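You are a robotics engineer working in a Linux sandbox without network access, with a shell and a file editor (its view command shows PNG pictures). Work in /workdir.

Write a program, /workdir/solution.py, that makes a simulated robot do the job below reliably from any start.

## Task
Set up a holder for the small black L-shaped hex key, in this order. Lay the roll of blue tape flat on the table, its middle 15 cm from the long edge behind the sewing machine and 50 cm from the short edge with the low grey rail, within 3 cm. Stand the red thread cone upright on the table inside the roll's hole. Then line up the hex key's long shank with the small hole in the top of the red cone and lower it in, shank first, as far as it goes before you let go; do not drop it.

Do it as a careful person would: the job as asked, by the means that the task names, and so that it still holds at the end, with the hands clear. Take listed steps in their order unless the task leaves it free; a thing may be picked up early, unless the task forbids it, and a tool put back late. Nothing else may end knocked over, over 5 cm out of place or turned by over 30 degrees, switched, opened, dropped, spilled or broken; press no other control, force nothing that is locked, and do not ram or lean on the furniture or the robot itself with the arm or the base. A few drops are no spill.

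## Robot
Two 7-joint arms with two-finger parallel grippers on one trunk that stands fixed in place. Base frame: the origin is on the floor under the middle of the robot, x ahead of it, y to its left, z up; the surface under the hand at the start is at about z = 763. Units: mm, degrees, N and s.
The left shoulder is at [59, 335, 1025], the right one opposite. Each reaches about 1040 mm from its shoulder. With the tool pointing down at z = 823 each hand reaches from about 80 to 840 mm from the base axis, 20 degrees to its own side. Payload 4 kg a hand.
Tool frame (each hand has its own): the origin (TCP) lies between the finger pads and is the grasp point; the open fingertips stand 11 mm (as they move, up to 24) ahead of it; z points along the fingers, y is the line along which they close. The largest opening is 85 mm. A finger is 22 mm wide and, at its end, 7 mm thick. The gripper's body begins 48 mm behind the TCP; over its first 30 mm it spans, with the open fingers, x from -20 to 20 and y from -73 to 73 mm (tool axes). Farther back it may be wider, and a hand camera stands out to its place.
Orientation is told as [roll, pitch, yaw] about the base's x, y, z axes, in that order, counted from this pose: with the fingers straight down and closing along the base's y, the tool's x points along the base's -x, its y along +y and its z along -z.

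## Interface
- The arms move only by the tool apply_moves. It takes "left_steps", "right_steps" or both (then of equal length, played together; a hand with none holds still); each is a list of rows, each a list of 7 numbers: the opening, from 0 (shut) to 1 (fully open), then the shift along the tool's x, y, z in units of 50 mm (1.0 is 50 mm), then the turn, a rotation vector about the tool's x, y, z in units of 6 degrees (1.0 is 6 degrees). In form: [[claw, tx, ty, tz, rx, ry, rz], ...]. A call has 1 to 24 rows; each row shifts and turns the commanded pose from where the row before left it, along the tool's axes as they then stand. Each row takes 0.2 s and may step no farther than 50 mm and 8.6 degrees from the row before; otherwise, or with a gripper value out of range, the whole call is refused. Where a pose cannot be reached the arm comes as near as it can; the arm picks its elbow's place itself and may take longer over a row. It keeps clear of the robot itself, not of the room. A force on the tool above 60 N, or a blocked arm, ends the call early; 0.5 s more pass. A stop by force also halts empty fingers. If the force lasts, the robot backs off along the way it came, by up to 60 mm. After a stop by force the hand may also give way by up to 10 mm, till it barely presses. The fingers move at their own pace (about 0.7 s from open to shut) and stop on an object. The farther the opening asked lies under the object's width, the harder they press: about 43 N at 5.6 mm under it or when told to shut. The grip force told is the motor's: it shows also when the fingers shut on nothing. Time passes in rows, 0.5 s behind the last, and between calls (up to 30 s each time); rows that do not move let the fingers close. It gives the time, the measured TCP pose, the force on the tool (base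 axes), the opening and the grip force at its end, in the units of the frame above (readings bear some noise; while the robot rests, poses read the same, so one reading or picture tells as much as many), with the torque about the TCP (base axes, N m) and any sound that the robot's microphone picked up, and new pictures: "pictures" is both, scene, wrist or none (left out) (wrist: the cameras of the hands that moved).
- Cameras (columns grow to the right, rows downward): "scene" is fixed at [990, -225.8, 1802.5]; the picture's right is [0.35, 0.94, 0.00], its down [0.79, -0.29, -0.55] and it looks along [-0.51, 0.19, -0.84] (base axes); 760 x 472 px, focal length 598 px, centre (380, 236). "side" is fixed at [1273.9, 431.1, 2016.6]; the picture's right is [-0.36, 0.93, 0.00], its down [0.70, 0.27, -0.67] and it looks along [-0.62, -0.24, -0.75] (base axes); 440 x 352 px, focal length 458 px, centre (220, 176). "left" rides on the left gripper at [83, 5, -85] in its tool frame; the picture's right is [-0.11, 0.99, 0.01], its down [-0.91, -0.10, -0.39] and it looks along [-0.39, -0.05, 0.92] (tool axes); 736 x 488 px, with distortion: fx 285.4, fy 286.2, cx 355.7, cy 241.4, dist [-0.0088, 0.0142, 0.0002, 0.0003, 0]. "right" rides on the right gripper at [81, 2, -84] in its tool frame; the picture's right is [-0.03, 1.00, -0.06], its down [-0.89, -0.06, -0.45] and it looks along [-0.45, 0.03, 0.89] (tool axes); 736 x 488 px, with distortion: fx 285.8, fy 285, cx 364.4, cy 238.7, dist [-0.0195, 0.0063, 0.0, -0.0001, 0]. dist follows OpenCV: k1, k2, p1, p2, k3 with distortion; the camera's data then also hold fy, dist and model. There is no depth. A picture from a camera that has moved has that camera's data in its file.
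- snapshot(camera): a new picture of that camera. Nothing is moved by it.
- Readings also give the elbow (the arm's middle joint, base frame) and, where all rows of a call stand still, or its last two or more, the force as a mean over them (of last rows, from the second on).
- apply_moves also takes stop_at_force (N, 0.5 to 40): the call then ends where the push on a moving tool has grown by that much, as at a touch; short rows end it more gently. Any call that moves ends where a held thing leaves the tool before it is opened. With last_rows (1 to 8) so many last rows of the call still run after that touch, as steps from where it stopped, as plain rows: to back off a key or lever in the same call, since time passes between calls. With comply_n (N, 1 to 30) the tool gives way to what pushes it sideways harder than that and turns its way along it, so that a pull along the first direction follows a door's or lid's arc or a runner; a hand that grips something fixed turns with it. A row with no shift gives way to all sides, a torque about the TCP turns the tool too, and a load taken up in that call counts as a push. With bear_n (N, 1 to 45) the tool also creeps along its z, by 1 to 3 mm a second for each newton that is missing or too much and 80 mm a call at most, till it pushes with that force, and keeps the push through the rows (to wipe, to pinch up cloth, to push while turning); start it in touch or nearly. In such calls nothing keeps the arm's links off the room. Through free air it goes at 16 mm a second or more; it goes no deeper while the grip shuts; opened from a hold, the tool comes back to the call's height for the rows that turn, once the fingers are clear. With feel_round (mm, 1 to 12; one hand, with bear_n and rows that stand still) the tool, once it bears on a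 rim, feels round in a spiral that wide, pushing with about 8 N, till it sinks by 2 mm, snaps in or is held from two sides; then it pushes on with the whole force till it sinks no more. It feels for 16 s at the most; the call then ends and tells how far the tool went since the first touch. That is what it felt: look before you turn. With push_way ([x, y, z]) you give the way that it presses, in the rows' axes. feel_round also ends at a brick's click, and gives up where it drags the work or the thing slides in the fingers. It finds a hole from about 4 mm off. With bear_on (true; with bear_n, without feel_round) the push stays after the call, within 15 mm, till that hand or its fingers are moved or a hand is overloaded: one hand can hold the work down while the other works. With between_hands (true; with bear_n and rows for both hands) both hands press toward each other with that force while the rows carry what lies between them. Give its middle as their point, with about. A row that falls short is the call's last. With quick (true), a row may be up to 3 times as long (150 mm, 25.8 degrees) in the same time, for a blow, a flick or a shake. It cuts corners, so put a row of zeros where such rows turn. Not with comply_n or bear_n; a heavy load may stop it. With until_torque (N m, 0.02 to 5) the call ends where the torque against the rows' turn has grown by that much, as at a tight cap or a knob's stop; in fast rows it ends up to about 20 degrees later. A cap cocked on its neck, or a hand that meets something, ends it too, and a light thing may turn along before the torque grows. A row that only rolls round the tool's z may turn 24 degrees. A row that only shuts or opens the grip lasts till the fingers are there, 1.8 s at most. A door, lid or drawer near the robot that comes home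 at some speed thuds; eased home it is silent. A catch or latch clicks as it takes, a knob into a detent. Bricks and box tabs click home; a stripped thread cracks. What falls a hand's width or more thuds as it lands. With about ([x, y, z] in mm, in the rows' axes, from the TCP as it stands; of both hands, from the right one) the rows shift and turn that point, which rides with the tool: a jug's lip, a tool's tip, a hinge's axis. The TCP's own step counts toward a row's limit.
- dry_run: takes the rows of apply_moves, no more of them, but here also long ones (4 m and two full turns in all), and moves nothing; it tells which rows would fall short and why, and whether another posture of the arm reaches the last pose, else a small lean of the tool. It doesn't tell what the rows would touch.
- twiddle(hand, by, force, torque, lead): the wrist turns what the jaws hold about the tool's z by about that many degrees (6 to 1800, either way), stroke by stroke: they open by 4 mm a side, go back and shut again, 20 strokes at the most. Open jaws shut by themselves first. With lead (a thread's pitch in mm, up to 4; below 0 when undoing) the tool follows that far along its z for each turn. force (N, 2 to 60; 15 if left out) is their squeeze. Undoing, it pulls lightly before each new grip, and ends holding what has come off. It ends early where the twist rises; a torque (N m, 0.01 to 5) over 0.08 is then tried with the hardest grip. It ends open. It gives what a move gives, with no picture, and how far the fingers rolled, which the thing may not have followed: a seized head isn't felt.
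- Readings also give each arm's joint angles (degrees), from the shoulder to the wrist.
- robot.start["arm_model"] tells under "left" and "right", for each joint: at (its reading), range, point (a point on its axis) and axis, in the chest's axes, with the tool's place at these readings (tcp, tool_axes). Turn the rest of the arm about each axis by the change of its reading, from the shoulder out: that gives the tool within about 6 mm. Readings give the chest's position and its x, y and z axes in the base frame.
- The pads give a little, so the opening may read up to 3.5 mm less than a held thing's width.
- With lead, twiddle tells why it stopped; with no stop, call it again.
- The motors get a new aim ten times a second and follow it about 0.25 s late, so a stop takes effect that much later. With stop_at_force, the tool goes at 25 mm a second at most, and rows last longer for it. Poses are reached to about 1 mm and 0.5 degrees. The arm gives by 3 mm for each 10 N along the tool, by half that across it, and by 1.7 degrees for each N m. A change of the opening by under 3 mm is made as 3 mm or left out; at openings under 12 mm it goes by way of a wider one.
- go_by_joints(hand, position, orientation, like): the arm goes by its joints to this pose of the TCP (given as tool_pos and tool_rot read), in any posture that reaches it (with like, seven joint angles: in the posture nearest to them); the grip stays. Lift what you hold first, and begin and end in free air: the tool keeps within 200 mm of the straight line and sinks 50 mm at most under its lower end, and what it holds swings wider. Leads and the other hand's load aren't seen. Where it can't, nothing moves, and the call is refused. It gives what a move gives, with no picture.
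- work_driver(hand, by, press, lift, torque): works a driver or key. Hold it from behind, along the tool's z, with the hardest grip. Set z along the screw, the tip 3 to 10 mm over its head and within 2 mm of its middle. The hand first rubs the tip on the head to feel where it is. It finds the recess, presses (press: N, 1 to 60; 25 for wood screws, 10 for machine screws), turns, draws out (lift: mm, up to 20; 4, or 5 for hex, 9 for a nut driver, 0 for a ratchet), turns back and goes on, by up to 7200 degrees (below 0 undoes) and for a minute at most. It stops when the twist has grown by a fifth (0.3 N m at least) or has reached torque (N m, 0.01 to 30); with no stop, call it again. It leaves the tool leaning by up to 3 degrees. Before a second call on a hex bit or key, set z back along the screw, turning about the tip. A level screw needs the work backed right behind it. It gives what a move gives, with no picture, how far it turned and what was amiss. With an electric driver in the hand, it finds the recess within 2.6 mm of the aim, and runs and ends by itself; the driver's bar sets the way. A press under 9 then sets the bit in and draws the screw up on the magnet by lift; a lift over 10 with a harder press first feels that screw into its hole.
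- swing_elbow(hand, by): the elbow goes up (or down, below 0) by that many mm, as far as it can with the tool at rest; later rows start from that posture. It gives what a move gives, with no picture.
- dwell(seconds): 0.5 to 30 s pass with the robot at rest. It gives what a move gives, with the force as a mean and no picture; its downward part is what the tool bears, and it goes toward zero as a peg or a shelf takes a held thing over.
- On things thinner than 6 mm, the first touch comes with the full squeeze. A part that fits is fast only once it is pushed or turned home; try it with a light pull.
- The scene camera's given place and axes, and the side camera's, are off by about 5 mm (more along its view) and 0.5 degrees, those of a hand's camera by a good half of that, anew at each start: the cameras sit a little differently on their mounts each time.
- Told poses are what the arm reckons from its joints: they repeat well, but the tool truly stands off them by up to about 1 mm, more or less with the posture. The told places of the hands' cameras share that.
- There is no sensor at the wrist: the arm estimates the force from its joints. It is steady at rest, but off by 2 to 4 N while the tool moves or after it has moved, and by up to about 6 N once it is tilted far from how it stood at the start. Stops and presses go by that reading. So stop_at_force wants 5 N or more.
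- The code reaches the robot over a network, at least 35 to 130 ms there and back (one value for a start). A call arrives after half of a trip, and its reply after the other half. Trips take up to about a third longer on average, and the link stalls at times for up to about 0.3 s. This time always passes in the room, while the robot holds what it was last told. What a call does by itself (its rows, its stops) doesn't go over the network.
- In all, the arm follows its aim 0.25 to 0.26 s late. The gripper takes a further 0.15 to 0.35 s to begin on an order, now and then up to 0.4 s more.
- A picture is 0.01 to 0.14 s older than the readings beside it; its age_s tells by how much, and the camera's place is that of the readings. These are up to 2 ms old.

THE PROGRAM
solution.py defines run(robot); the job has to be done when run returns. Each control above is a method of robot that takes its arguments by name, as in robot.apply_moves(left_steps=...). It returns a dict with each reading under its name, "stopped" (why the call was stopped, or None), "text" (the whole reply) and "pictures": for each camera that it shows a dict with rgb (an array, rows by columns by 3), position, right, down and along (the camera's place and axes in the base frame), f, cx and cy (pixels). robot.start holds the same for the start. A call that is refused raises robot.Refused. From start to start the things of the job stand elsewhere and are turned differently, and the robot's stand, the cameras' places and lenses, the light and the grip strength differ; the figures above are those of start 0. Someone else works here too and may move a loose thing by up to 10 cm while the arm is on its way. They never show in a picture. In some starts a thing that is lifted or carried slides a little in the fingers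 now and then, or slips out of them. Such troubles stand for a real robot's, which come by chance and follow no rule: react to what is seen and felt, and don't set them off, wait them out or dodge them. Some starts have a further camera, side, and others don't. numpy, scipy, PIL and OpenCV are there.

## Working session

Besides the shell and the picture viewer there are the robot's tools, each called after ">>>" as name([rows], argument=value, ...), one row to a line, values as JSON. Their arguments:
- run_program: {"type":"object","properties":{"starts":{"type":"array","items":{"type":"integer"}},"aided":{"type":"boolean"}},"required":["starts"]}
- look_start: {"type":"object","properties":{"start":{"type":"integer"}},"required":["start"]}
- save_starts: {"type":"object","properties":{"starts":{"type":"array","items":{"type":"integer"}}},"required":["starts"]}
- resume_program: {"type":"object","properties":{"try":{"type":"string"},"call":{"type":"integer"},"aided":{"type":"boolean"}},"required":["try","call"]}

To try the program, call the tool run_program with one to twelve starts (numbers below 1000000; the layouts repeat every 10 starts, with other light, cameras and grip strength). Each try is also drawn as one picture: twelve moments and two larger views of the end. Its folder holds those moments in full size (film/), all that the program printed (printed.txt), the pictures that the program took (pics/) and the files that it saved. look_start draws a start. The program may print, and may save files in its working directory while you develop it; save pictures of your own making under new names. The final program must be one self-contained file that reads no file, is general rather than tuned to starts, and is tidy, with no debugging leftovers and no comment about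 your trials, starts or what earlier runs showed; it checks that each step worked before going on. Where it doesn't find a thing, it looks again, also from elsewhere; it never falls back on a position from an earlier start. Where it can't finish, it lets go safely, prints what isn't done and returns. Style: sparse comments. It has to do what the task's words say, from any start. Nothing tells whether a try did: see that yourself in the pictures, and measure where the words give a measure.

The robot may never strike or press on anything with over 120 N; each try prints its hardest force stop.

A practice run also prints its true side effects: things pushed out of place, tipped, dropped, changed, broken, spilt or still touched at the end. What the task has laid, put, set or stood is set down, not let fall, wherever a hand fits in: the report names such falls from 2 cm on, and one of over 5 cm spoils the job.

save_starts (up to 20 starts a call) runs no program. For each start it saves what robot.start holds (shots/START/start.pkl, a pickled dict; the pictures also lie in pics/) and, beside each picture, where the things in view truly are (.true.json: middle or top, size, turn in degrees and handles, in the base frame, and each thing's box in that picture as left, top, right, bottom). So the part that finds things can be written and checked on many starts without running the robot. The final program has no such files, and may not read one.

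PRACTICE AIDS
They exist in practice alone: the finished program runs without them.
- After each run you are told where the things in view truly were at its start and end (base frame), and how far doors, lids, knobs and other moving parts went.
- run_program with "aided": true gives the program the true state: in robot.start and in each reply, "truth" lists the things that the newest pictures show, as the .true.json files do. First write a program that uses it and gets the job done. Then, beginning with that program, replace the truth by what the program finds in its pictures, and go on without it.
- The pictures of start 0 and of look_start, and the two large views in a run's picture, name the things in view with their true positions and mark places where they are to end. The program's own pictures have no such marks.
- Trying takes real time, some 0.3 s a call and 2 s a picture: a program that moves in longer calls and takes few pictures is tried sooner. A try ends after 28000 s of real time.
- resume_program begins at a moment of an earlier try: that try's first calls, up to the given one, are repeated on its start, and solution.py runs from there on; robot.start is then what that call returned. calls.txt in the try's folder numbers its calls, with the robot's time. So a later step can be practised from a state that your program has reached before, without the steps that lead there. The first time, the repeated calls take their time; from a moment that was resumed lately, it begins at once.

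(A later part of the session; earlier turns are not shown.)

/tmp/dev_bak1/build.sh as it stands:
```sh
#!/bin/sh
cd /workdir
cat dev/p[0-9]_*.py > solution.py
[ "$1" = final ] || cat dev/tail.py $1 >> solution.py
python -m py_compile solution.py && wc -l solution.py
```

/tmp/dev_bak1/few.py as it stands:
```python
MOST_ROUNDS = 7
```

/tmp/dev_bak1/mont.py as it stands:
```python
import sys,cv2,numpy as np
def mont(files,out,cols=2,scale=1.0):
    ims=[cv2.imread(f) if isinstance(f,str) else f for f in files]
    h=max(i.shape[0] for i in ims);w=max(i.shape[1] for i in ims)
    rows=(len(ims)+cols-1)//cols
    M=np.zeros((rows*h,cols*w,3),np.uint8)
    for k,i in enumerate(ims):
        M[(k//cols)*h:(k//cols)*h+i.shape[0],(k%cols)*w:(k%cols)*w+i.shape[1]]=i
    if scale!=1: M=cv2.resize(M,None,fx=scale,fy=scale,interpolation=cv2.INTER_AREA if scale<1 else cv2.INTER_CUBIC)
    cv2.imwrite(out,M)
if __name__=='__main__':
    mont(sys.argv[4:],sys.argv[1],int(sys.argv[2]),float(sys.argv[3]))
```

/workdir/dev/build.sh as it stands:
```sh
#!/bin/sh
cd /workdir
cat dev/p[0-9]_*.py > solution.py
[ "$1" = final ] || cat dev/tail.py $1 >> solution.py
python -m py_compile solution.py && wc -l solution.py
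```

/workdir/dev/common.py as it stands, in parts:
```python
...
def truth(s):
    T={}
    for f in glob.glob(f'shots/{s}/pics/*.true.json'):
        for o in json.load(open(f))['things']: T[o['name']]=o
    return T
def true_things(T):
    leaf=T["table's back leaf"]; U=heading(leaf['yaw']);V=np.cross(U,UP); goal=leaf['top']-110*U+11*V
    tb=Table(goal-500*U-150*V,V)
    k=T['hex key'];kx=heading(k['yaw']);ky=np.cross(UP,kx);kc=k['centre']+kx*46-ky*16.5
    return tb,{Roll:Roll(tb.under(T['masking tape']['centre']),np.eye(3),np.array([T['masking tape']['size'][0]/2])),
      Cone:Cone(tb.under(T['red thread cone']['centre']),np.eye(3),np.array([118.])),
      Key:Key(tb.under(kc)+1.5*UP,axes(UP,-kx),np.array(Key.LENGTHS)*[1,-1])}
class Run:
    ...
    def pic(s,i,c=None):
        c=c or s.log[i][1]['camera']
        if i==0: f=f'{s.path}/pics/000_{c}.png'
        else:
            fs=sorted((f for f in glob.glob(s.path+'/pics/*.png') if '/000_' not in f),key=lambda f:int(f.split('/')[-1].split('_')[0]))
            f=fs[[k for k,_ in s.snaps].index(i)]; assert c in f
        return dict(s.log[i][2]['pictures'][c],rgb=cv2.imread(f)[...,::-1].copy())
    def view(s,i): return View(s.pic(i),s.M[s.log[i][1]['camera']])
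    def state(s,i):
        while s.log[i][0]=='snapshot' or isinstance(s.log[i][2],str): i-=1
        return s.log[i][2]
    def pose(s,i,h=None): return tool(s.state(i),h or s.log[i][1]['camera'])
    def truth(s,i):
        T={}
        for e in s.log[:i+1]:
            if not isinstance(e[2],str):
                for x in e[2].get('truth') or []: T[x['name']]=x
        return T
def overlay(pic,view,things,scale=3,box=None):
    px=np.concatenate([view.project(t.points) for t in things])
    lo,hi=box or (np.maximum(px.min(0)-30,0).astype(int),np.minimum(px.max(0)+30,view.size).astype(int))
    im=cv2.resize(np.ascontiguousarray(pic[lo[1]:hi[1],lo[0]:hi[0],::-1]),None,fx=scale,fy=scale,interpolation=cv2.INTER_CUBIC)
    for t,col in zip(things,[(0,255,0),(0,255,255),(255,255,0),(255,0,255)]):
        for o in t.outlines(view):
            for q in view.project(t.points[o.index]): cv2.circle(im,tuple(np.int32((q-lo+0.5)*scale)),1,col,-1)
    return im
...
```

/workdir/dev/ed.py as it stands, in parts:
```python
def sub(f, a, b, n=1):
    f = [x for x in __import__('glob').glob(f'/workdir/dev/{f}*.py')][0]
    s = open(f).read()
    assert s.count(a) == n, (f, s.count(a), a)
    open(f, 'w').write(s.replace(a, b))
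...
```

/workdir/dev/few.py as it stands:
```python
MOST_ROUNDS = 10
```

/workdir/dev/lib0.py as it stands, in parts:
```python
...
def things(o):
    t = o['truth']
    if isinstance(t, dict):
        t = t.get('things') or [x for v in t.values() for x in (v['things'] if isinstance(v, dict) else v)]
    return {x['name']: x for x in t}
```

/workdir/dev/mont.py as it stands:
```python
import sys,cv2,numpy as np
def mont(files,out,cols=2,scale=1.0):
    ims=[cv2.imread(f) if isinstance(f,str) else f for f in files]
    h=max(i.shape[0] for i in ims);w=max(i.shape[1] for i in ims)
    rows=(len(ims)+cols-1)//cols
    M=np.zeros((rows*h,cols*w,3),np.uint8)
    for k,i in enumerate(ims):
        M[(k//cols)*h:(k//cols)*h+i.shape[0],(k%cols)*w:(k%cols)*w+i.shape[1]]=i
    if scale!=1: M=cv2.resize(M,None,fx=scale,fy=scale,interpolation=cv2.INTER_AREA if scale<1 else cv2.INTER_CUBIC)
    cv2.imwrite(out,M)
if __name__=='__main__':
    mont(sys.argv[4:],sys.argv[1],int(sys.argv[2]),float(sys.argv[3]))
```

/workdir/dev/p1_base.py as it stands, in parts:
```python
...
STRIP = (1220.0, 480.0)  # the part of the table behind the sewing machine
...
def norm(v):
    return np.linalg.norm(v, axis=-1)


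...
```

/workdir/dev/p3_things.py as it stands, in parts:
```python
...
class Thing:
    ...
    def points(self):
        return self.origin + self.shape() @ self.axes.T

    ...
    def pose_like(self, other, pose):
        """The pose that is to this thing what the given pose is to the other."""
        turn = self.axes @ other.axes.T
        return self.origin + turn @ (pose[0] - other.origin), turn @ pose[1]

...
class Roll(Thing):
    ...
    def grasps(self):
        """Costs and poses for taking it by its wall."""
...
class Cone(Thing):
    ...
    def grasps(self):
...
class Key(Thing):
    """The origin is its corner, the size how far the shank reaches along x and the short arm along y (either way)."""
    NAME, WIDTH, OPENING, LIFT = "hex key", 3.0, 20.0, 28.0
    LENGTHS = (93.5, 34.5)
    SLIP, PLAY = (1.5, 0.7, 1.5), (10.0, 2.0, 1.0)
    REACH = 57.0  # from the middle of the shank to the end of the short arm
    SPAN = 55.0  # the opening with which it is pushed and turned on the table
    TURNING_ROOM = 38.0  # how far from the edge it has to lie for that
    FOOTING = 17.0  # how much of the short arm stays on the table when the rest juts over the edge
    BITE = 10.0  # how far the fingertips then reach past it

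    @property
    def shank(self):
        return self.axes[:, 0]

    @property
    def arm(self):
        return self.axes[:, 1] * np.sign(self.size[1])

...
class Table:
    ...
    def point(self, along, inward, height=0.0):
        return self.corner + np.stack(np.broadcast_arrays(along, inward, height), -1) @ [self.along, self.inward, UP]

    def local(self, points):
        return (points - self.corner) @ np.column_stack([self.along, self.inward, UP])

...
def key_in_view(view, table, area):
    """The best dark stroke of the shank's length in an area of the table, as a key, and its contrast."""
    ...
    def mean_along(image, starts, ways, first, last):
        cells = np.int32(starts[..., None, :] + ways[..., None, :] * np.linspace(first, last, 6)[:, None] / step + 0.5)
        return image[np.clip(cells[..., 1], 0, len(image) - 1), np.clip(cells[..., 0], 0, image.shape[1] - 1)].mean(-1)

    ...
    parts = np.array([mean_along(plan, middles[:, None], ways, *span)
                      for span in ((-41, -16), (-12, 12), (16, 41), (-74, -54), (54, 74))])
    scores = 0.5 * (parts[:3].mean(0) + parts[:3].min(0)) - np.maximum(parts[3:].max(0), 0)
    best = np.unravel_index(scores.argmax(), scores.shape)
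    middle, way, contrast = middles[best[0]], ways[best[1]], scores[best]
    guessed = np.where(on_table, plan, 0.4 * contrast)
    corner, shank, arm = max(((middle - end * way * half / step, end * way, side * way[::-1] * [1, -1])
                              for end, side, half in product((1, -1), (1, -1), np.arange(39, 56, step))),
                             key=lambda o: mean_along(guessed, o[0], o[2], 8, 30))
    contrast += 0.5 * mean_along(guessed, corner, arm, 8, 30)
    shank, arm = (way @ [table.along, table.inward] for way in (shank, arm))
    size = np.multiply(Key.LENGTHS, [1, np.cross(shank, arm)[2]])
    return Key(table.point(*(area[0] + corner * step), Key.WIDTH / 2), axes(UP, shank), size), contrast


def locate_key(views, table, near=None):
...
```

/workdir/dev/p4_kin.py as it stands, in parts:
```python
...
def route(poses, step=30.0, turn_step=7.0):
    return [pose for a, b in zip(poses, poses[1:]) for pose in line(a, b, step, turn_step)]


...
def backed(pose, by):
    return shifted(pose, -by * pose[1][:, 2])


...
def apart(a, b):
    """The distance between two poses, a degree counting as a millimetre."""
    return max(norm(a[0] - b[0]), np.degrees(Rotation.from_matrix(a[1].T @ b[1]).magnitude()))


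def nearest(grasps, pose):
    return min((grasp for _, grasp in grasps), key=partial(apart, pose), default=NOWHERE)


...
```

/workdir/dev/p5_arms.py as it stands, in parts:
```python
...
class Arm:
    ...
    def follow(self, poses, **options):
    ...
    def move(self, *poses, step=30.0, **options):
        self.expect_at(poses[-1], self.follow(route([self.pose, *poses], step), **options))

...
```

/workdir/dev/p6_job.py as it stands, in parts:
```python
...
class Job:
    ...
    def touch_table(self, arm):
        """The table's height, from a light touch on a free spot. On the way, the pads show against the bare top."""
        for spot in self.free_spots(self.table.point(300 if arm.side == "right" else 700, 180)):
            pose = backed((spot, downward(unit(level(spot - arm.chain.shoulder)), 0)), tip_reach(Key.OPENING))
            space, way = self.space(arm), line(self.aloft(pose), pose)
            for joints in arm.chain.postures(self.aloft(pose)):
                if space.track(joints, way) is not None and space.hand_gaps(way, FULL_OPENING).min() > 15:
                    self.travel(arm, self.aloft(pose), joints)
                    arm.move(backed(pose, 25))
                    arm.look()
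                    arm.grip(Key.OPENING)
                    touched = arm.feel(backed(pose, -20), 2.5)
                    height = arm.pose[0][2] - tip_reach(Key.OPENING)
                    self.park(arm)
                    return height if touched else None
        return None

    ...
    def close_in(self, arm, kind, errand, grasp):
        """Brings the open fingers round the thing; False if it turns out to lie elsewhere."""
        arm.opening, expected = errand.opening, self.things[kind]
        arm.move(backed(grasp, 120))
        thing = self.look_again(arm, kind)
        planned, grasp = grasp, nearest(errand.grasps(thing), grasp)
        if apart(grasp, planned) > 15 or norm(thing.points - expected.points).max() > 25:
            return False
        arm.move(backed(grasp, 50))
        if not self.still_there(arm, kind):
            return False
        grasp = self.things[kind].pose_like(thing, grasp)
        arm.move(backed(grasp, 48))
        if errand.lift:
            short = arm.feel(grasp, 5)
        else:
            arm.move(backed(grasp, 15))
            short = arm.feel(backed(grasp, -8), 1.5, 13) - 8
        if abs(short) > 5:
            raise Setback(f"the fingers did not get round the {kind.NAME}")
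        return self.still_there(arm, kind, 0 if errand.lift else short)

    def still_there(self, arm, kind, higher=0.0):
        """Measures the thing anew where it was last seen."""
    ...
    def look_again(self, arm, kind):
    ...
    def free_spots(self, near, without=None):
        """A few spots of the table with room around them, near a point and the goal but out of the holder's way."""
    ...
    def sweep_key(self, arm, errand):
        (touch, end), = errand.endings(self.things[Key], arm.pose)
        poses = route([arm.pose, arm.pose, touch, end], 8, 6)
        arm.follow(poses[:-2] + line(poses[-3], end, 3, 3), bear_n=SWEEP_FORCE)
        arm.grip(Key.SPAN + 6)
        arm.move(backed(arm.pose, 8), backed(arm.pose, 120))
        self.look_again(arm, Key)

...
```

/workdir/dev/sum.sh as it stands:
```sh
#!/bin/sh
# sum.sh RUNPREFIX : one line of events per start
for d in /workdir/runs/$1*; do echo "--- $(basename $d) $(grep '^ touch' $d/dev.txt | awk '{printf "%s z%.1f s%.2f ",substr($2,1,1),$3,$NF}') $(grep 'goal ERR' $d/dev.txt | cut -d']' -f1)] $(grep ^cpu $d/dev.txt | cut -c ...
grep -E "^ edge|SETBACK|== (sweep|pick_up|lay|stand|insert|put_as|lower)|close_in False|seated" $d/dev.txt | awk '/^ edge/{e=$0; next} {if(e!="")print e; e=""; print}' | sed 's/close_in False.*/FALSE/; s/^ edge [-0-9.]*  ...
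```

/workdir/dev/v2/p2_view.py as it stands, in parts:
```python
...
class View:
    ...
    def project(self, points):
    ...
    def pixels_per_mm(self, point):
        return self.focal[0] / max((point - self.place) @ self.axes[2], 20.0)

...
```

```bash
cd /workdir && cat dev/ed.py && cat > /tmp/e.py <<'E'
exec(open('dev/ed.py').read())
sub('p6', """        arm.move(backed(arm.pose, 8), backed(arm.pose, 120))
""", """        arm.follow(route([arm.pose, backed(arm.pose, 8), backed(arm.pose, 125)]))
""")
sub('p6', """        arm.opening, expected = errand.opening, self.things[kind]
        arm.move(backed(grasp, 120))
        thing = self.look_again(arm, kind)
        planned, grasp = grasp, nearest(errand.grasps(thing), grasp)
        if apart(grasp, planned) > 15 or norm(thing.points - expected.points).max() > 25:
            return False
        arm.move(backed(grasp, 50))
        if not self.still_there(arm, kind):
            return False
        grasp = self.things[kind].pose_like(thing, grasp)
        arm.move(backed(grasp, 48))
""", """        arm.opening, expected = errand.opening, self.things[kind]
        arm.move(backed(grasp, 120))
        thing = self.look_again(arm, kind)
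        planned, grasp = grasp, nearest(errand.grasps(thing), grasp)
        if apart(grasp, planned) > 15 or norm(thing.points - expected.points).max() > 25:
            return False
        arm.move(backed(grasp, 50))
        there = self.still_there(arm, kind)
        planned, grasp = grasp, nearest(errand.grasps(self.things[kind]), grasp)
        if apart(grasp, planned) > 15 or not there:
            return False
        arm.move(backed(grasp, 48))
""")
sub('p3', "FOOTING = 17.0", "FOOTING = 16.0")
E
python /tmp/e.py; dev/sum.sh 028; sed -n 1,60p runs/028_start21/dev.txt | cut -c1-170
```

```text
def sub(f, a, b, n=1):
    f = [x for x in __import__('glob').glob(f'/workdir/dev/{f}*.py')][0]
    s = open(f).read()
    assert s.count(a) == n, (f, s.count(a), a)
    open(f, 'w').write(s.replace(a, b))
def cut(f,a,b,new):
    f=[x for x in __import__('glob').glob(f'/workdir/dev/{f}*.py')][0]
    s=open(f).read(); i=s.index(a); j=s.index(b,i); open(f,'w').write(s[:i]+new+s[j:])
--- 028_start16 r z754.9 s0.91 l z755.3 s1.00  goal ERR [-3.7 -1.6 -1.1] cpu 16.0
lay_roll;e -2.6 U319 V213.7 a-147.0;sw;e -2.6 U311 V236.8 a-177.8;sw;e -1.3 U314 V68.0 a-178.3;sw;e -2.0 U357 V26.3 a-89.5;sw;e -2.3 U392 V71.1 a-0.6;sw;!! SETBACK the left hand did not get where it was sent: out of reach;lay_roll;pick_up;stand_cone;pick_up;insert_key;e -2.4 U394 V20.2 a-1.1;pick_up;lower_key; seated True;
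--- 028_start21 r z752.1 s1.00 l z0.0 s0.77  goal ERR [1.2 4.1 0.8] cpu 17.5
lay_roll;e -1.9 U271 V-1.3 a100.5;sw;e -1.9 U240 V5.6 a-130.2;sw;e -0.2 U210 V36.6 a-134.6;sw;e -4.2 U264 V28.9 a-67.5;sw;e 0.1 U292 V69.8 a-1.0;sw;e 0.1 U291 V19.7 a-0.8;lay_roll;pick_up;stand_cone;pick_up;insert_key;e -2.5 U292 V21.8 a-0.6;pick_up;lower_key; seated True;
--- 028_start24 r z758.5 s0.95 l z758.9 s1.00  goal ERR [-0.2  0.1 -0. ] cpu 33.1
lay_roll;e 0.1 U356 V248.7 a-39.2;sw;e -1.0 U325 V214.1 a-39.4;sw;e -1.0 U334 V249.0 a9.6;sw;!! SETBACK the left hand did not get where it was sent: out of reach;lay_roll;e 1.3 U361 V76.4 a9.5;sw;!! SETBACK the left hand did not get where it was sent: out of reach;lay_roll;pick_up;stand_cone;pick_up;insert_key;e -0.3 U365 V20.8 a0.4;!! SETBACK the fingers did not get round the hex key;insert_key;e -0.3 U364 V18.8 a0.8;sw;!! SETBACK the left hand did not get where it was sent: out of reach;insert_key;e 0.3 U366 V21.2 a1.2;sw;!! SETBACK the left hand did not get where it was sent: out of reach;insert_key;e 0.3 U366 V16.2 a1.0;pick_up;lower_key; seated True;
--- 028_start28 r z752.5 s0.99 l z751.4 s1.00  goal ERR [-3.  -0.1 -0.8] cpu 36.6
lay_roll;e -4.5 U281 V126.5 a148.5;sw;e -4.7 U336 V147.4 a71.8;sw;e -3.7 U379 V132.0 a66.6;sw;e -3.4 U402 V94.4 a-0.2;sw;e -3.4 U406 V18.8 a-0.0;lay_roll;pick_up;stand_cone;pick_up;insert_key;e -4.0 U407 V18.5 a-0.4;pick_up;lower_key; seated True;
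== survey
   #1 go_by right t 5.4 [ 385.5 -292.7 1084.1] F [-1.4, 1.8, 1.8] w 85.1 0.0 q [-29. -16.   1. 129. -48.  56.  68.] dq 1 
   #2 go_by left t 12.6 [ 790.7  169.  1089.8] F [-2.8, 0.9, -1.6] w 85.1 0.1 q [  6.  42.   0.  45. -18.  64.  12.] dq 0 
 locate 2 roll at [706.1 -35.9 759.7] size [59.4] tilt 0.0  ERR [ 0.1 -2.9 -5.3] true tilt 0 size 117.0
 locate 2 red cone at [803.4 216.5 805.6] size [118.] tilt 0.0  ERR [ 0.4 -0.5 -5.4] true tilt 0 size 68.0
 locate 2 hex key at [ 442.6 -126.8  747.9] size [93.9 34.5] tilt 90.0  ERR [29.6 20.2 -5.1] true tilt 0 size 95.0
   #5 go_by right t 17.9 [ 586.8 -212.3  975.7] F [0.2, 0.5, 0.6] w 85.1 0.0 q [13. 34.  2. 72. -1. 74.  1.] dq 2 
   #6 apply right t 19.9 [ 586.5 -212.8  795.2] F [0.8, 0.5, 1.3] w 85.1 0.1 q [13. 46.  1. 85. -1. 48.  1.]  
   #8 apply right t 22.1 [ 586.2 -212.9  795.9] F [1.1, 0.8, 0.9] w 20.0 0.1 q [13. 46.  1. 86. -1. 48.  1.]  
   #9 apply right t 24.9 [ 586.4 -212.8  775.8] F [0.1, 1.2, 1.9] w 20.0 0.1 q [13. 48.  1. 86. -1. 46.  1.]  stopped in row 11 (right hand): the force on the tool change
   #10 apply right t 26.1 [ 586.4 -212.7  775.8] F [0.4, 1.5, 2.0] w 20.0 0.0 q [13. 48.  1. 86. -1. 46.  1.]  stopped in row 3 (right hand): the force on the tool change
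 feel short 25.7
   #11 apply right t 28.0 [ 586.3 -212.8  976.5] F [0.2, 0.9, -1.1] w 20.0 0.1 q [13. 34.  1. 72. -1. 74.  0.]  
   #12 go_by right t 32.1 [ 384.9 -292.5 1084.7] F [-0.5, 0.8, 1.7] w 20.0 0.0 q [-29. -16.   1. 129. -48.  56.  67.] dq 1 
   #13 apply right t 34.1 [ 385.2 -292.9 1084.3] F [-2.1, 0.0, 2.0] w 85.1 0.1 q [-29. -16.   1. 129. -48.  56.  67.]  
 touch right 752.0666666666666 [1.6 1.1 1.3] 1.0
 touch left None [-0.7  1.2 -0.5] 0.7692307692307693
== survey
 locate 2 roll at [707.8 -32.5 765.8] size [58.7] tilt 0.0  ERR [1.8 0.5 0.8] true tilt 0 size 117.0
 locate 2 red cone at [804.  216.  811.2] size [118.] tilt 0.0  ERR [ 1.  -1.   0.2] true tilt 0 size 68.0
 locate 2 hex key at [ 441.8 -128.2  753.6] size [94.  34.5] tilt 90.0  ERR [28.8 18.8  0.6] true tilt 0 size 95.0
table [670.2 -44.5 752.8] [ 70.7 -70.8   0. ]
goal ERR [1.2 4.1 0.8] [(array([1.6, 1.1, 1.3]), np.float64(1.0)), (array([-0.7,  1.2, -0.5]), np.float64(0.7692307692307693))]
== survey
 locate 2 roll at [707.8 -32.6 766.1] size [58.7] tilt 0.0  ERR [1.8 0.4 1.1] true tilt 0 size 117.0
 locate 2 red cone at [804.  215.8 811.9] size [118.] tilt 0.0  ERR [ 1.  -1.2  0.9] true tilt 0 size 68.0
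 locate 2 hex key at [ 441.7 -128.4  754.3] size [94.  34.5] tilt 90.0  ERR [28.7 18.6  1.3] true tilt 0 size 95.0
== lay_roll
   #18 go_by right t 44.6 [ 427.6 -136.6  982.7] F [0.1, -0.2, 0.4] w 85.1 0.1 q [ 27.  18.  -0.  97.   0.  65. -43.] dq 1 
   #19 apply right t 46.0 [ 427.3 -137.6  891.7] F [1.3, 0.8, -0.2] w 55.2 0.0 q [ 27.  25.  -0. 106.   0.  50. -43.]  
 locate 1 hex key at [ 441.4 -128.2  754.3] size [93.9 34.5] tilt 90.0  ERR [28.4 18.8  1.3] true tilt 0 size 95.0
 edge 0.1 ERR -2.1 key U 271 footing -0.7 askew 100.3
   #21 apply right t 47.3 [ 427.2 -136.4  822.1] F [-0.7, 0.6, 2.4] w 55.2 0.1 q [ 27.  32.  -0. 110.   0.  37. -43.]  
 edge 0.2 ERR -2.0 key U 272 footing -4.3 askew 100.4
   #23 apply right t 48.1 [ 425.4 -134.   820.4] F [0.9, 0.3, 1.7] w 55.2 0.1 q [ 28.  32.  -0. 111.   0.  37. -44.]  
   #24 apply right t 49.1 [ 424.7 -133.   787.5] F [-0.3, -0.6, 0.7] w 55.2 0.0 q [ 28.  36.  -0. 112.   0.  32. -44.]  
   #25 apply right t 52.4 [ 424.8 -133.7  771.5] F [-0.1, 0.3, 2.2] w 55.2 0.0 q [ 28.  38.  -0. 112.   0.  29. -43.]  stopped in row 14 (right hand): the force on the to
 feel short 7.3
 edge 0.4 ERR -1.9 key U 271 footing -1.3 askew 100.5
 close_in True hex key at [ 441.3 -127.9  753.5] size [94.1 34.5] tilt 90.0  ERR [28.3 19.1  0.5] true tilt 0 size 95.0
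== sweep_key
   #27 apply right t 56.5 [ 428.7 -133.8  771.5] F [-0.1, 2.4, 8.4] w 55.7 2.3 q [ 14.  41. -20. 111.  24.  32.   9.]  
   #28 apply right t 58.5 [ 428.8 -133.6  771.7] F [-0.3, 0.7, -1.3] w 61.1 0.0 q [ 14.  41. -20. 111.  24.  32.   9.]  
   #29 apply right t 60.3 [ 428.5 -136.   887.2] F [0.4, 1.2, -2.0] w 61.1 0.1 q [  8.  28. -27. 105.  16.  50.  16.]  
 locate 1 hex key at [ 430.1 -148.2  754.3] size [ 91.8 -34.5] tilt 90.0  ERR [2.1 1.8 1.3] true tilt 0 size 95.0
 edge 0.4 ERR -1.9 key U 240 footing 7.6 askew -130.1
   #31 apply right t 63.4 [ 428.2 -136.2  982.6] F [1.7, 1.2, -0.7] w 61.1 0.0 q [  6.  21. -30.  96.  11.  66.  21.]  
   #32 go_by right t 65.9 [ 432.4 -108.6  983.1] F [-0.3, -1.0, -0.8] w 61.1 0.0 q [30. 20. -1. 93.  0. 66. 54.] dq 1 
   #33 apply right t 67.3 [ 432.8 -109.4  891.4] F [0.4, 0.1, 0.3] w 55.2 0.1 q [ 29.  27.  -2. 102.   1.  51.  54.]  
 locate 1 hex key at [ 429.3 -147.8  754.3] size [ 91.9 -34.6] tilt 90.0  ERR [1.3 2.2 1.3] true tilt 0 size 95.0
 edge 0.4 ERR -1.9 key U 240 footing 6.7 askew -130.1
   #35 apply right t 68.6 [ 431.  -108.9  822.6] F [0.1, 1.4, 0.0] w 55.2 0.1 q [ 29.  34.  -2. 107.   2.  39.  53.]  
 edge 0.4 ERR -1.9 key U 240 footing 6.4 askew -130.6
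   #37 apply right t 69.4 [ 431.5 -108.1  820.3] F [-0.7, 0.9, 0.3] w 55.2 0.2 q [ 29.  34.  -2. 107.   2.  39.  53.]  
   #38 apply right t 70.4 [ 431.2 -108.   787.2] F [1.0, 1.3, 0.8] w 55.2 0.1 q [ 29.  38.  -2. 108.   2.  34.  53.]  
   #39 apply right t 73.8 [ 431.9 -108.1  771.7] F [0.6, 1.9, 2.3] w 55.2 0.8 q [ 30.  40.  -2. 109.   3.  32.  52.]  stopped in row 14 (right hand): the force on the too
 feel short 7.5
 edge 0.4 ERR -1.9 key U 240 footing 5.6 askew -130.2
 close_in True hex key at [ 428.6 -146.8  753.8] size [ 91.9 -34.8] tilt 90.0  ERR [0.6 3.2 0.8] true tilt 0 size 95.0
== sweep_key
```

```bash
cd /workdir && cat > /tmp/a.py <<'E'
exec(open('dev/common.py').read())
r=Run('028_start21')
ims=[]
for i in (16,20,22,26):
    c=r.log[i][1]['camera']; v=r.view(i); T=r.truth(i); tb,th=true_things(T)
    px=v.project(th[Key].points); m=px.mean(0).astype(int); s=int(90*v.pixels_per_mm(th[Key].origin))
    im=r.pic(i)['rgb'][max(m[1]-s,0):m[1]+s,max(m[0]-s,0):m[0]+s,::-1]
    ims.append(cv2.resize(np.ascontiguousarray(im),(450,450),interpolation=cv2.INTER_CUBIC))
    print(i,c,tb.local(th[Key].origin), tb.local(th[Key].points[-1]))
cv2.imwrite('/tmp/m.png',np.hstack(ims))
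E
OMP_NUM_THREADS=1 python /tmp/a.py
```

```text
16 right [274.35  -3.42   1.5 ] [240.48 -10.     1.5 ]
20 right [274.35  -3.42   1.5 ] [240.48 -10.     1.5 ]
22 right [274.35  -3.42   1.5 ] [240.48 -10.     1.5 ]
26 right [274.35  -3.42   1.5 ] [240.48 -10.     1.5 ]
```

View /tmp/m.png

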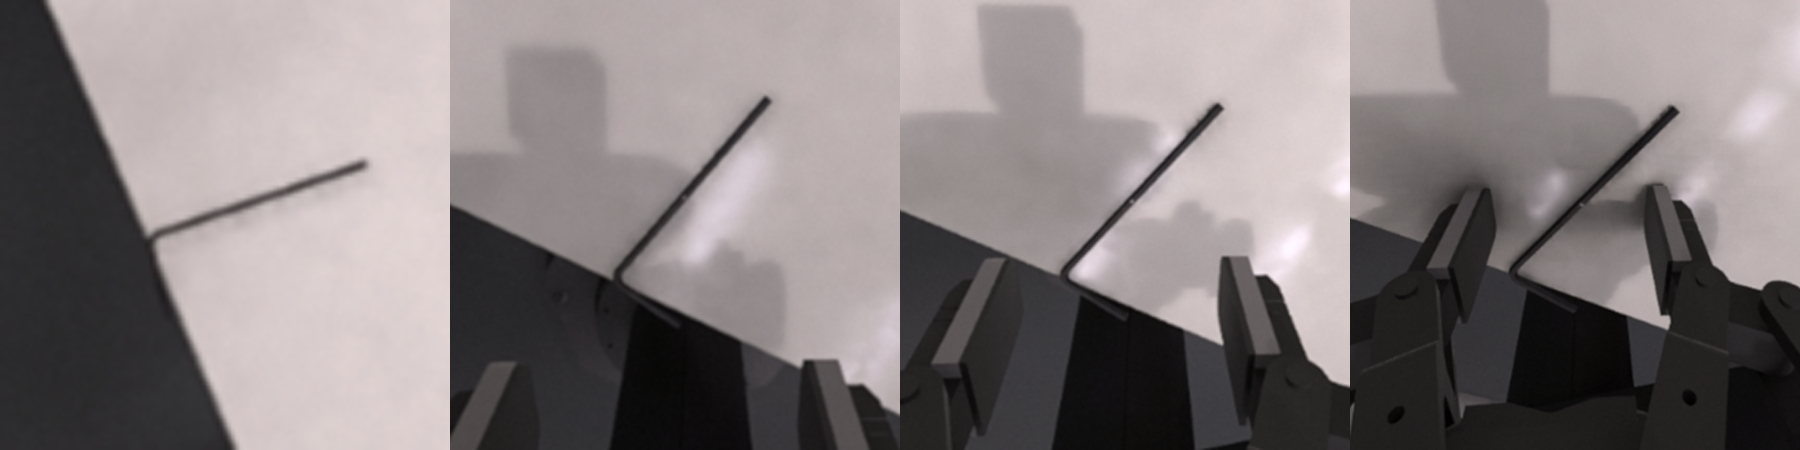

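```bash
cd /workdir && cat > /tmp/e.py <<'E'
exec(open('dev/ed.py').read())
sub('p3', """key=lambda o: mean_along(guessed, o[0], o[2], 8, 30))""", """key=lambda o: mean_along(guessed, o[0], o[2], 8, 30) - 0.01 * o[2][1])""")
E
python /tmp/e.py; cat > /tmp/a.py <<'E'
exec(open('dev/common.py').read())
for path in sorted(glob.glob('runs/02*_start*1')):
    r=Run(path)
    for i,c in r.snaps[:12]:
        T=r.truth(i)
        if 'hex key' not in T or c!='right': continue
        tb,th=true_things(T); k=locate_key([r.view(i)],tb)
        print(path,i,None if k is None else (k.size.round(),(k.origin-th[Key].origin).round(1)))
E
OMP_NUM_THREADS=1 python /tmp/a.py
```

```text
runs/020_start11 3 (array([ 93., -34.]), array([0.7, 0.1, 0. ]))
runs/020_start11 12 (array([ 93., -34.]), array([ 0.9, -0.2,  0. ]))
runs/020_start11 16 (array([ 91., -36.]), array([ 1.5,  1. , -0. ]))
runs/020_start11 18 (array([93., 34.]), array([ 126.9, -133.6,    0. ]))
runs/020_start11 21 None
runs/020_start11 24 None
runs/020_start11 26 None
runs/020_start11 35 (array([ 93., -34.]), array([ 0.9, -0.2,  0. ]))
runs/021_start11 3 (array([ 93., -35.]), array([ 0.8, -0.2,  0. ]))
runs/021_start11 12 (array([ 93., -34.]), array([ 1.1, -0.2,  0. ]))
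runs/021_start11 16 (array([ 93., -36.]), array([1.6, 1.4, 0. ]))
runs/021_start11 18 (array([93., 34.]), array([ 126.7, -135.8,    0. ]))
runs/021_start11 21 None
runs/021_start11 24 None
runs/021_start11 26 None
runs/021_start11 35 (array([ 93., -34.]), array([ 0.8, -0.2,  0. ]))
runs/026_start21 3 (array([ 93., -35.]), array([ 1.7, -1.3,  0. ]))
runs/026_start21 12 (array([ 93., -34.]), array([ 1.6, -1.1,  0. ]))
runs/026_start21 16 (array([ 91., -34.]), array([ 2. , -2.8, -0. ]))
runs/026_start21 18 (array([ 91., -35.]), array([ 2.5, -2.5, -0. ]))
runs/026_start21 22 (array([90., 34.]), array([ 2.9, -3.3, -0. ]))
runs/026_start21 26 (array([ 92., -35.]), array([ 1.2,  1.1, -0. ]))
runs/026_start21 30 (array([ 92., -35.]), array([ 1.2,  1.4, -0. ]))
runs/026_start21 32 (array([97., 34.]), array([-4. ,  1.3,  0. ]))
runs/026_start21 36 (array([ 93., -34.]), array([ 1. , -1.1, -0. ]))
runs/026_start21 40 (array([ 93., -35.]), array([ 0.6,  1.2, -0. ]))
runs/028_start21 3 (array([ 93., -34.]), array([ 1.9, -1.4,  0. ]))
runs/028_start21 7 None
runs/028_start21 14 (array([ 93., -34.]), array([ 1.5, -1. ,  0. ]))
runs/028_start21 16 (array([ 94., -34.]), array([ 1.3, -0.7,  0. ]))
runs/028_start21 20 (array([ 91., -37.]), array([ 2.1, -2.9, -0. ]))
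runs/028_start21 22 (array([ 91., -34.]), array([ 1.8, -2.6, -0. ]))
runs/028_start21 26 (array([ 90., -34.]), array([ 2.9, -3.4, -0. ]))
runs/028_start21 30 (array([ 92., -35.]), array([ 1.6,  1.2, -0. ]))
runs/028_start21 34 (array([ 92., -35.]), array([ 1.1,  1.5, -0. ]))
```

```bash
cd /workdir && cat > /tmp/a.py <<'E'
exec(open('dev/common.py').read())
r=Run('021_start11'); i=18
tb,th=true_things(r.truth(i)); v=r.view(i); k=locate_key([v],tb); print(tb.local(k.origin), key_in_view(v,tb,np.array([(20.0, -40.0), STRIP]))[1])
cv2.imwrite('/tmp/m.png',overlay(r.pic(i)['rgb'],v,[k],1,((0,0),(736,488))))
E
OMP_NUM_THREADS=1 python /tmp/a.py
```

```text
[267.93 182.18   1.5 ] 0.3409612
```

View /tmp/m.png

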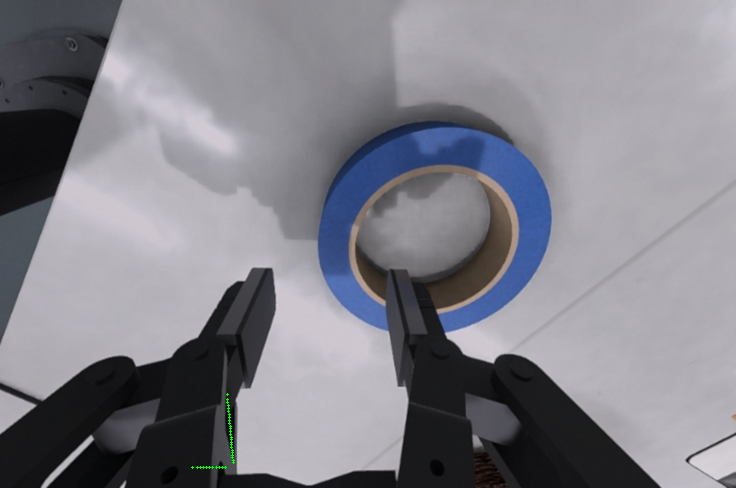

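```bash
cd /workdir && cat > dev/t_kfp.py <<'E'
exec(open('dev/common.py').read())
res={'ok':0,'side':0,'wrong':0,'none':0}; bad=[]
for path in sorted(glob.glob('runs/02[168]_start*')):
    r=Run(path)
    for i,c in r.snaps[int(sys.argv[1])::2]:
        T=r.truth(i)
        if 'hex key' not in T or 'masking tape' not in T: continue
        tb,th=true_things(T)
        if r.pose(i)[0][2]<tb.z+110: continue
        v=r.view(i); k=locate_key([v],tb)
        flat=T['hex key']['tilt']<3 and T['hex key']['centre'][2]<tb.z+4
        if k is None: res['none']+=1
        elif flat and norm(k.origin-th[Key].origin)<10: res['ok' if k.size[1]<0 else 'side']+=1
        else: res['wrong']+=1; bad.append((path[5:],i,c,flat,tb.local(k.origin).round(),round(float(key_in_view(v,tb,np.array([(20.0, -40.0), STRIP]))[1]),2),r.state(i)[c+'_grip_width']))
print(res)
for b in bad: print(b)
E
(OMP_NUM_THREADS=1 python dev/t_kfp.py 0 > /tmp/k0 & OMP_NUM_THREADS=1 python dev/t_kfp.py 1 > /tmp/k1; wait); cat /tmp/k0 /tmp/k1
```

```text
{'ok': 134, 'side': 0, 'wrong': 36, 'none': 151}
('021_start16', 76, 'right', False, array([367.,  38.,   1.]), 0.52, 19.9)
('021_start16', 92, 'right', False, array([326.,  44.,   1.]), 0.48, 85.1)
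('021_start16', 96, 'right', False, array([327.,  43.,   1.]), 0.51, 19.6)
('021_start16', 111, 'right', False, array([306.,  73.,   1.]), 0.48, 20.3)
('021_start16', 122, 'left', False, array([304.,  72.,   2.]), 0.37, 84.7)
('021_start16', 136, 'right', False, array([295.,  97.,   1.]), 0.5, 19.6)
('021_start16', 151, 'right', False, array([292., 227.,   1.]), 0.51, 19.6)
('021_start16', 166, 'right', False, array([293., 111.,   1.]), 0.51, 20.3)
('021_start16', 223, 'right', False, array([297., 222.,   1.]), 0.48, 84.7)
('021_start16', 227, 'right', False, array([299., 221.,   1.]), 0.5, 19.9)
('021_start16', 241, 'left', False, array([271., 144.,   2.]), 0.4, 84.7)
('021_start16', 256, 'right', False, array([324., 140.,   1.]), 0.52, 19.9)
('021_start16', 270, 'right', False, array([323., 142.,   1.]), 0.49, 85.1)
('021_start16', 274, 'right', False, array([325., 139.,   1.]), 0.51, 19.9)
('021_start16', 287, 'right', False, array([496.,  76.,   1.]), 0.45, 19.9)
('021_start16', 309, 'right', False, array([520.,  72.,   1.]), 0.46, 19.9)
('021_start16', 322, 'right', False, array([544.,  78.,   1.]), 0.49, 19.9)
('021_start16', 346, 'right', False, array([538.,  50.,   1.]), 0.49, 20.3)
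('021_start16', 362, 'right', False, array([535.,  21.,   1.]), 0.47, 19.9)
('021_start16', 387, 'right', False, array([532.,  16.,   2.]), 0.39, 84.7)
('021_start16', 391, 'right', False, array([536.,  15.,   1.]), 0.44, 19.6)
('021_start16', 410, 'left', False, array([394., 123.,   1.]), 0.3, 85.1)
('021_start16', 413, 'left', False, array([284., 102.,   1.]), 0.36, 85.1)
('026_start20', 61, 'right', np.True_, array([409.,   7.,   1.]), 0.41, 85.1)
('026_start20', 65, 'left', np.True_, array([419.,   7.,   1.]), 0.34, 45.1)
('026_start20', 107, 'right', np.True_, array([409.,   7.,   1.]), 0.41, 85.1)
('026_start20', 111, 'right', np.True_, array([405.,   7.,   2.]), 0.42, 19.5)
('026_start20', 134, 'left', False, array([415.,  90.,   1.]), 0.31, 85.1)
('026_start26', 75, 'left', np.True_, array([303.,   9.,   1.]), 0.4, 61.2)
('026_start26', 142, 'left', np.True_, array([306.,   9.,   2.]), 0.38, 46.3)
('026_start26', 157, 'left', np.True_, array([314.,   8.,   1.]), 0.42, 20.0)
('026_start26', 178, 'right', False, array([572.,  93.,   1.]), 0.33, 85.3)
('026_start26', 181, 'right', False, array([588., 101.,   1.]), 0.34, 85.3)
('026_start28', 217, 'left', False, array([310.,  32.,   2.]), 0.31, 85.3)
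('028_start24', 209, 'right', False, array([665.,  31.,   2.]), 0.3, 84.8)
('028_start28', 156, 'left', False, array([308.,  30.,   2.]), 0.31, 85.0)
{'ok': 130, 'side': 0, 'wrong': 32, 'none': 142}
('021_start16', 80, 'right', False, array([367.,  40.,   1.]), 0.5, 19.9)
('021_start16', 93, 'left', False, array([326.,  42.,   2.]), 0.4, 84.7)
('021_start16', 107, 'right', False, array([306.,  73.,   1.]), 0.49, 20.3)
('021_start16', 121, 'right', False, array([304.,  74.,   1.]), 0.48, 85.1)
('021_start16', 125, 'right', False, array([305.,  73.,   1.]), 0.49, 20.3)
('021_start16', 140, 'right', False, array([294.,  97.,   1.]), 0.51, 19.6)
('021_start16', 155, 'right', False, array([291., 227.,   1.]), 0.51, 19.6)
('021_start16', 170, 'right', False, array([293., 111.,   1.]), 0.51, 20.3)
('021_start16', 198, 'right', np.True_, array([545.,  57.,   2.]), 0.33, 20.3)
('021_start16', 219, 'right', False, array([299., 220.,   2.]), 0.34, 19.6)
('021_start16', 224, 'left', False, array([297., 221.,   1.]), 0.33, 84.7)
('021_start16', 240, 'right', False, array([271., 146.,   1.]), 0.49, 84.7)
('021_start16', 244, 'right', False, array([273., 145.,   1.]), 0.52, 20.3)
('021_start16', 260, 'right', False, array([325., 139.,   1.]), 0.51, 19.9)
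('021_start16', 271, 'left', False, array([323., 140.,   1.]), 0.39, 84.7)
('021_start16', 291, 'right', False, array([495.,  75.,   1.]), 0.46, 19.9)
('021_start16', 305, 'right', False, array([521.,  73.,   1.]), 0.46, 19.9)
('021_start16', 326, 'right', False, array([544.,  77.,   1.]), 0.49, 19.9)
('021_start16', 342, 'right', False, array([539.,  50.,   1.]), 0.48, 20.3)
('021_start16', 368, 'left', False, array([534.,  21.,   1.]), 0.46, 19.9)
('021_start16', 383, 'left', False, array([536.,  14.,   2.]), 0.44, 19.6)
('021_start16', 388, 'left', False, array([535.,  14.,   1.]), 0.31, 85.1)
('021_start25', 94, 'left', np.False_, array([315., 143.,   2.]), 0.34, 85.1)
('021_start25', 104, 'left', False, array([290., 146.,   2.]), 0.36, 85.1)
('021_start4', 126, 'left', False, array([164., 134.,   1.]), 0.33, 85.0)
('026_start20', 57, 'right', np.True_, array([406.,   7.,   1.]), 0.43, 61.1)
('026_start20', 84, 'right', np.True_, array([408.,   7.,   1.]), 0.41, 85.1)
('026_start21', 202, 'right', np.False_, array([372., 105.,   1.]), 0.34, 85.1)
('028_start16', 166, 'right', False, array([679.,  10.,   1.]), 0.31, 85.1)
('028_start16', 172, 'right', False, array([574.,  91.,   1.]), 0.3, 85.1)
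('028_start16', 175, 'right', False, array([607.,  96.,   1.]), 0.34, 85.1)
('028_start21', 152, 'right', np.False_, array([374., 105.,   1.]), 0.35, 84.8)
```

```bash
cd /workdir && cat > /tmp/e.py <<'E'
exec(open('dev/ed.py').read())
sub('p6', """self.free_spots(self.table.point(300 if arm.side == "right" else 700, 180))""", """self.free_spots(arm.chain.shoulder)""")
E
python /tmp/e.py; dev/build.sh dev/few.py
```

```text
1844 solution.py
```

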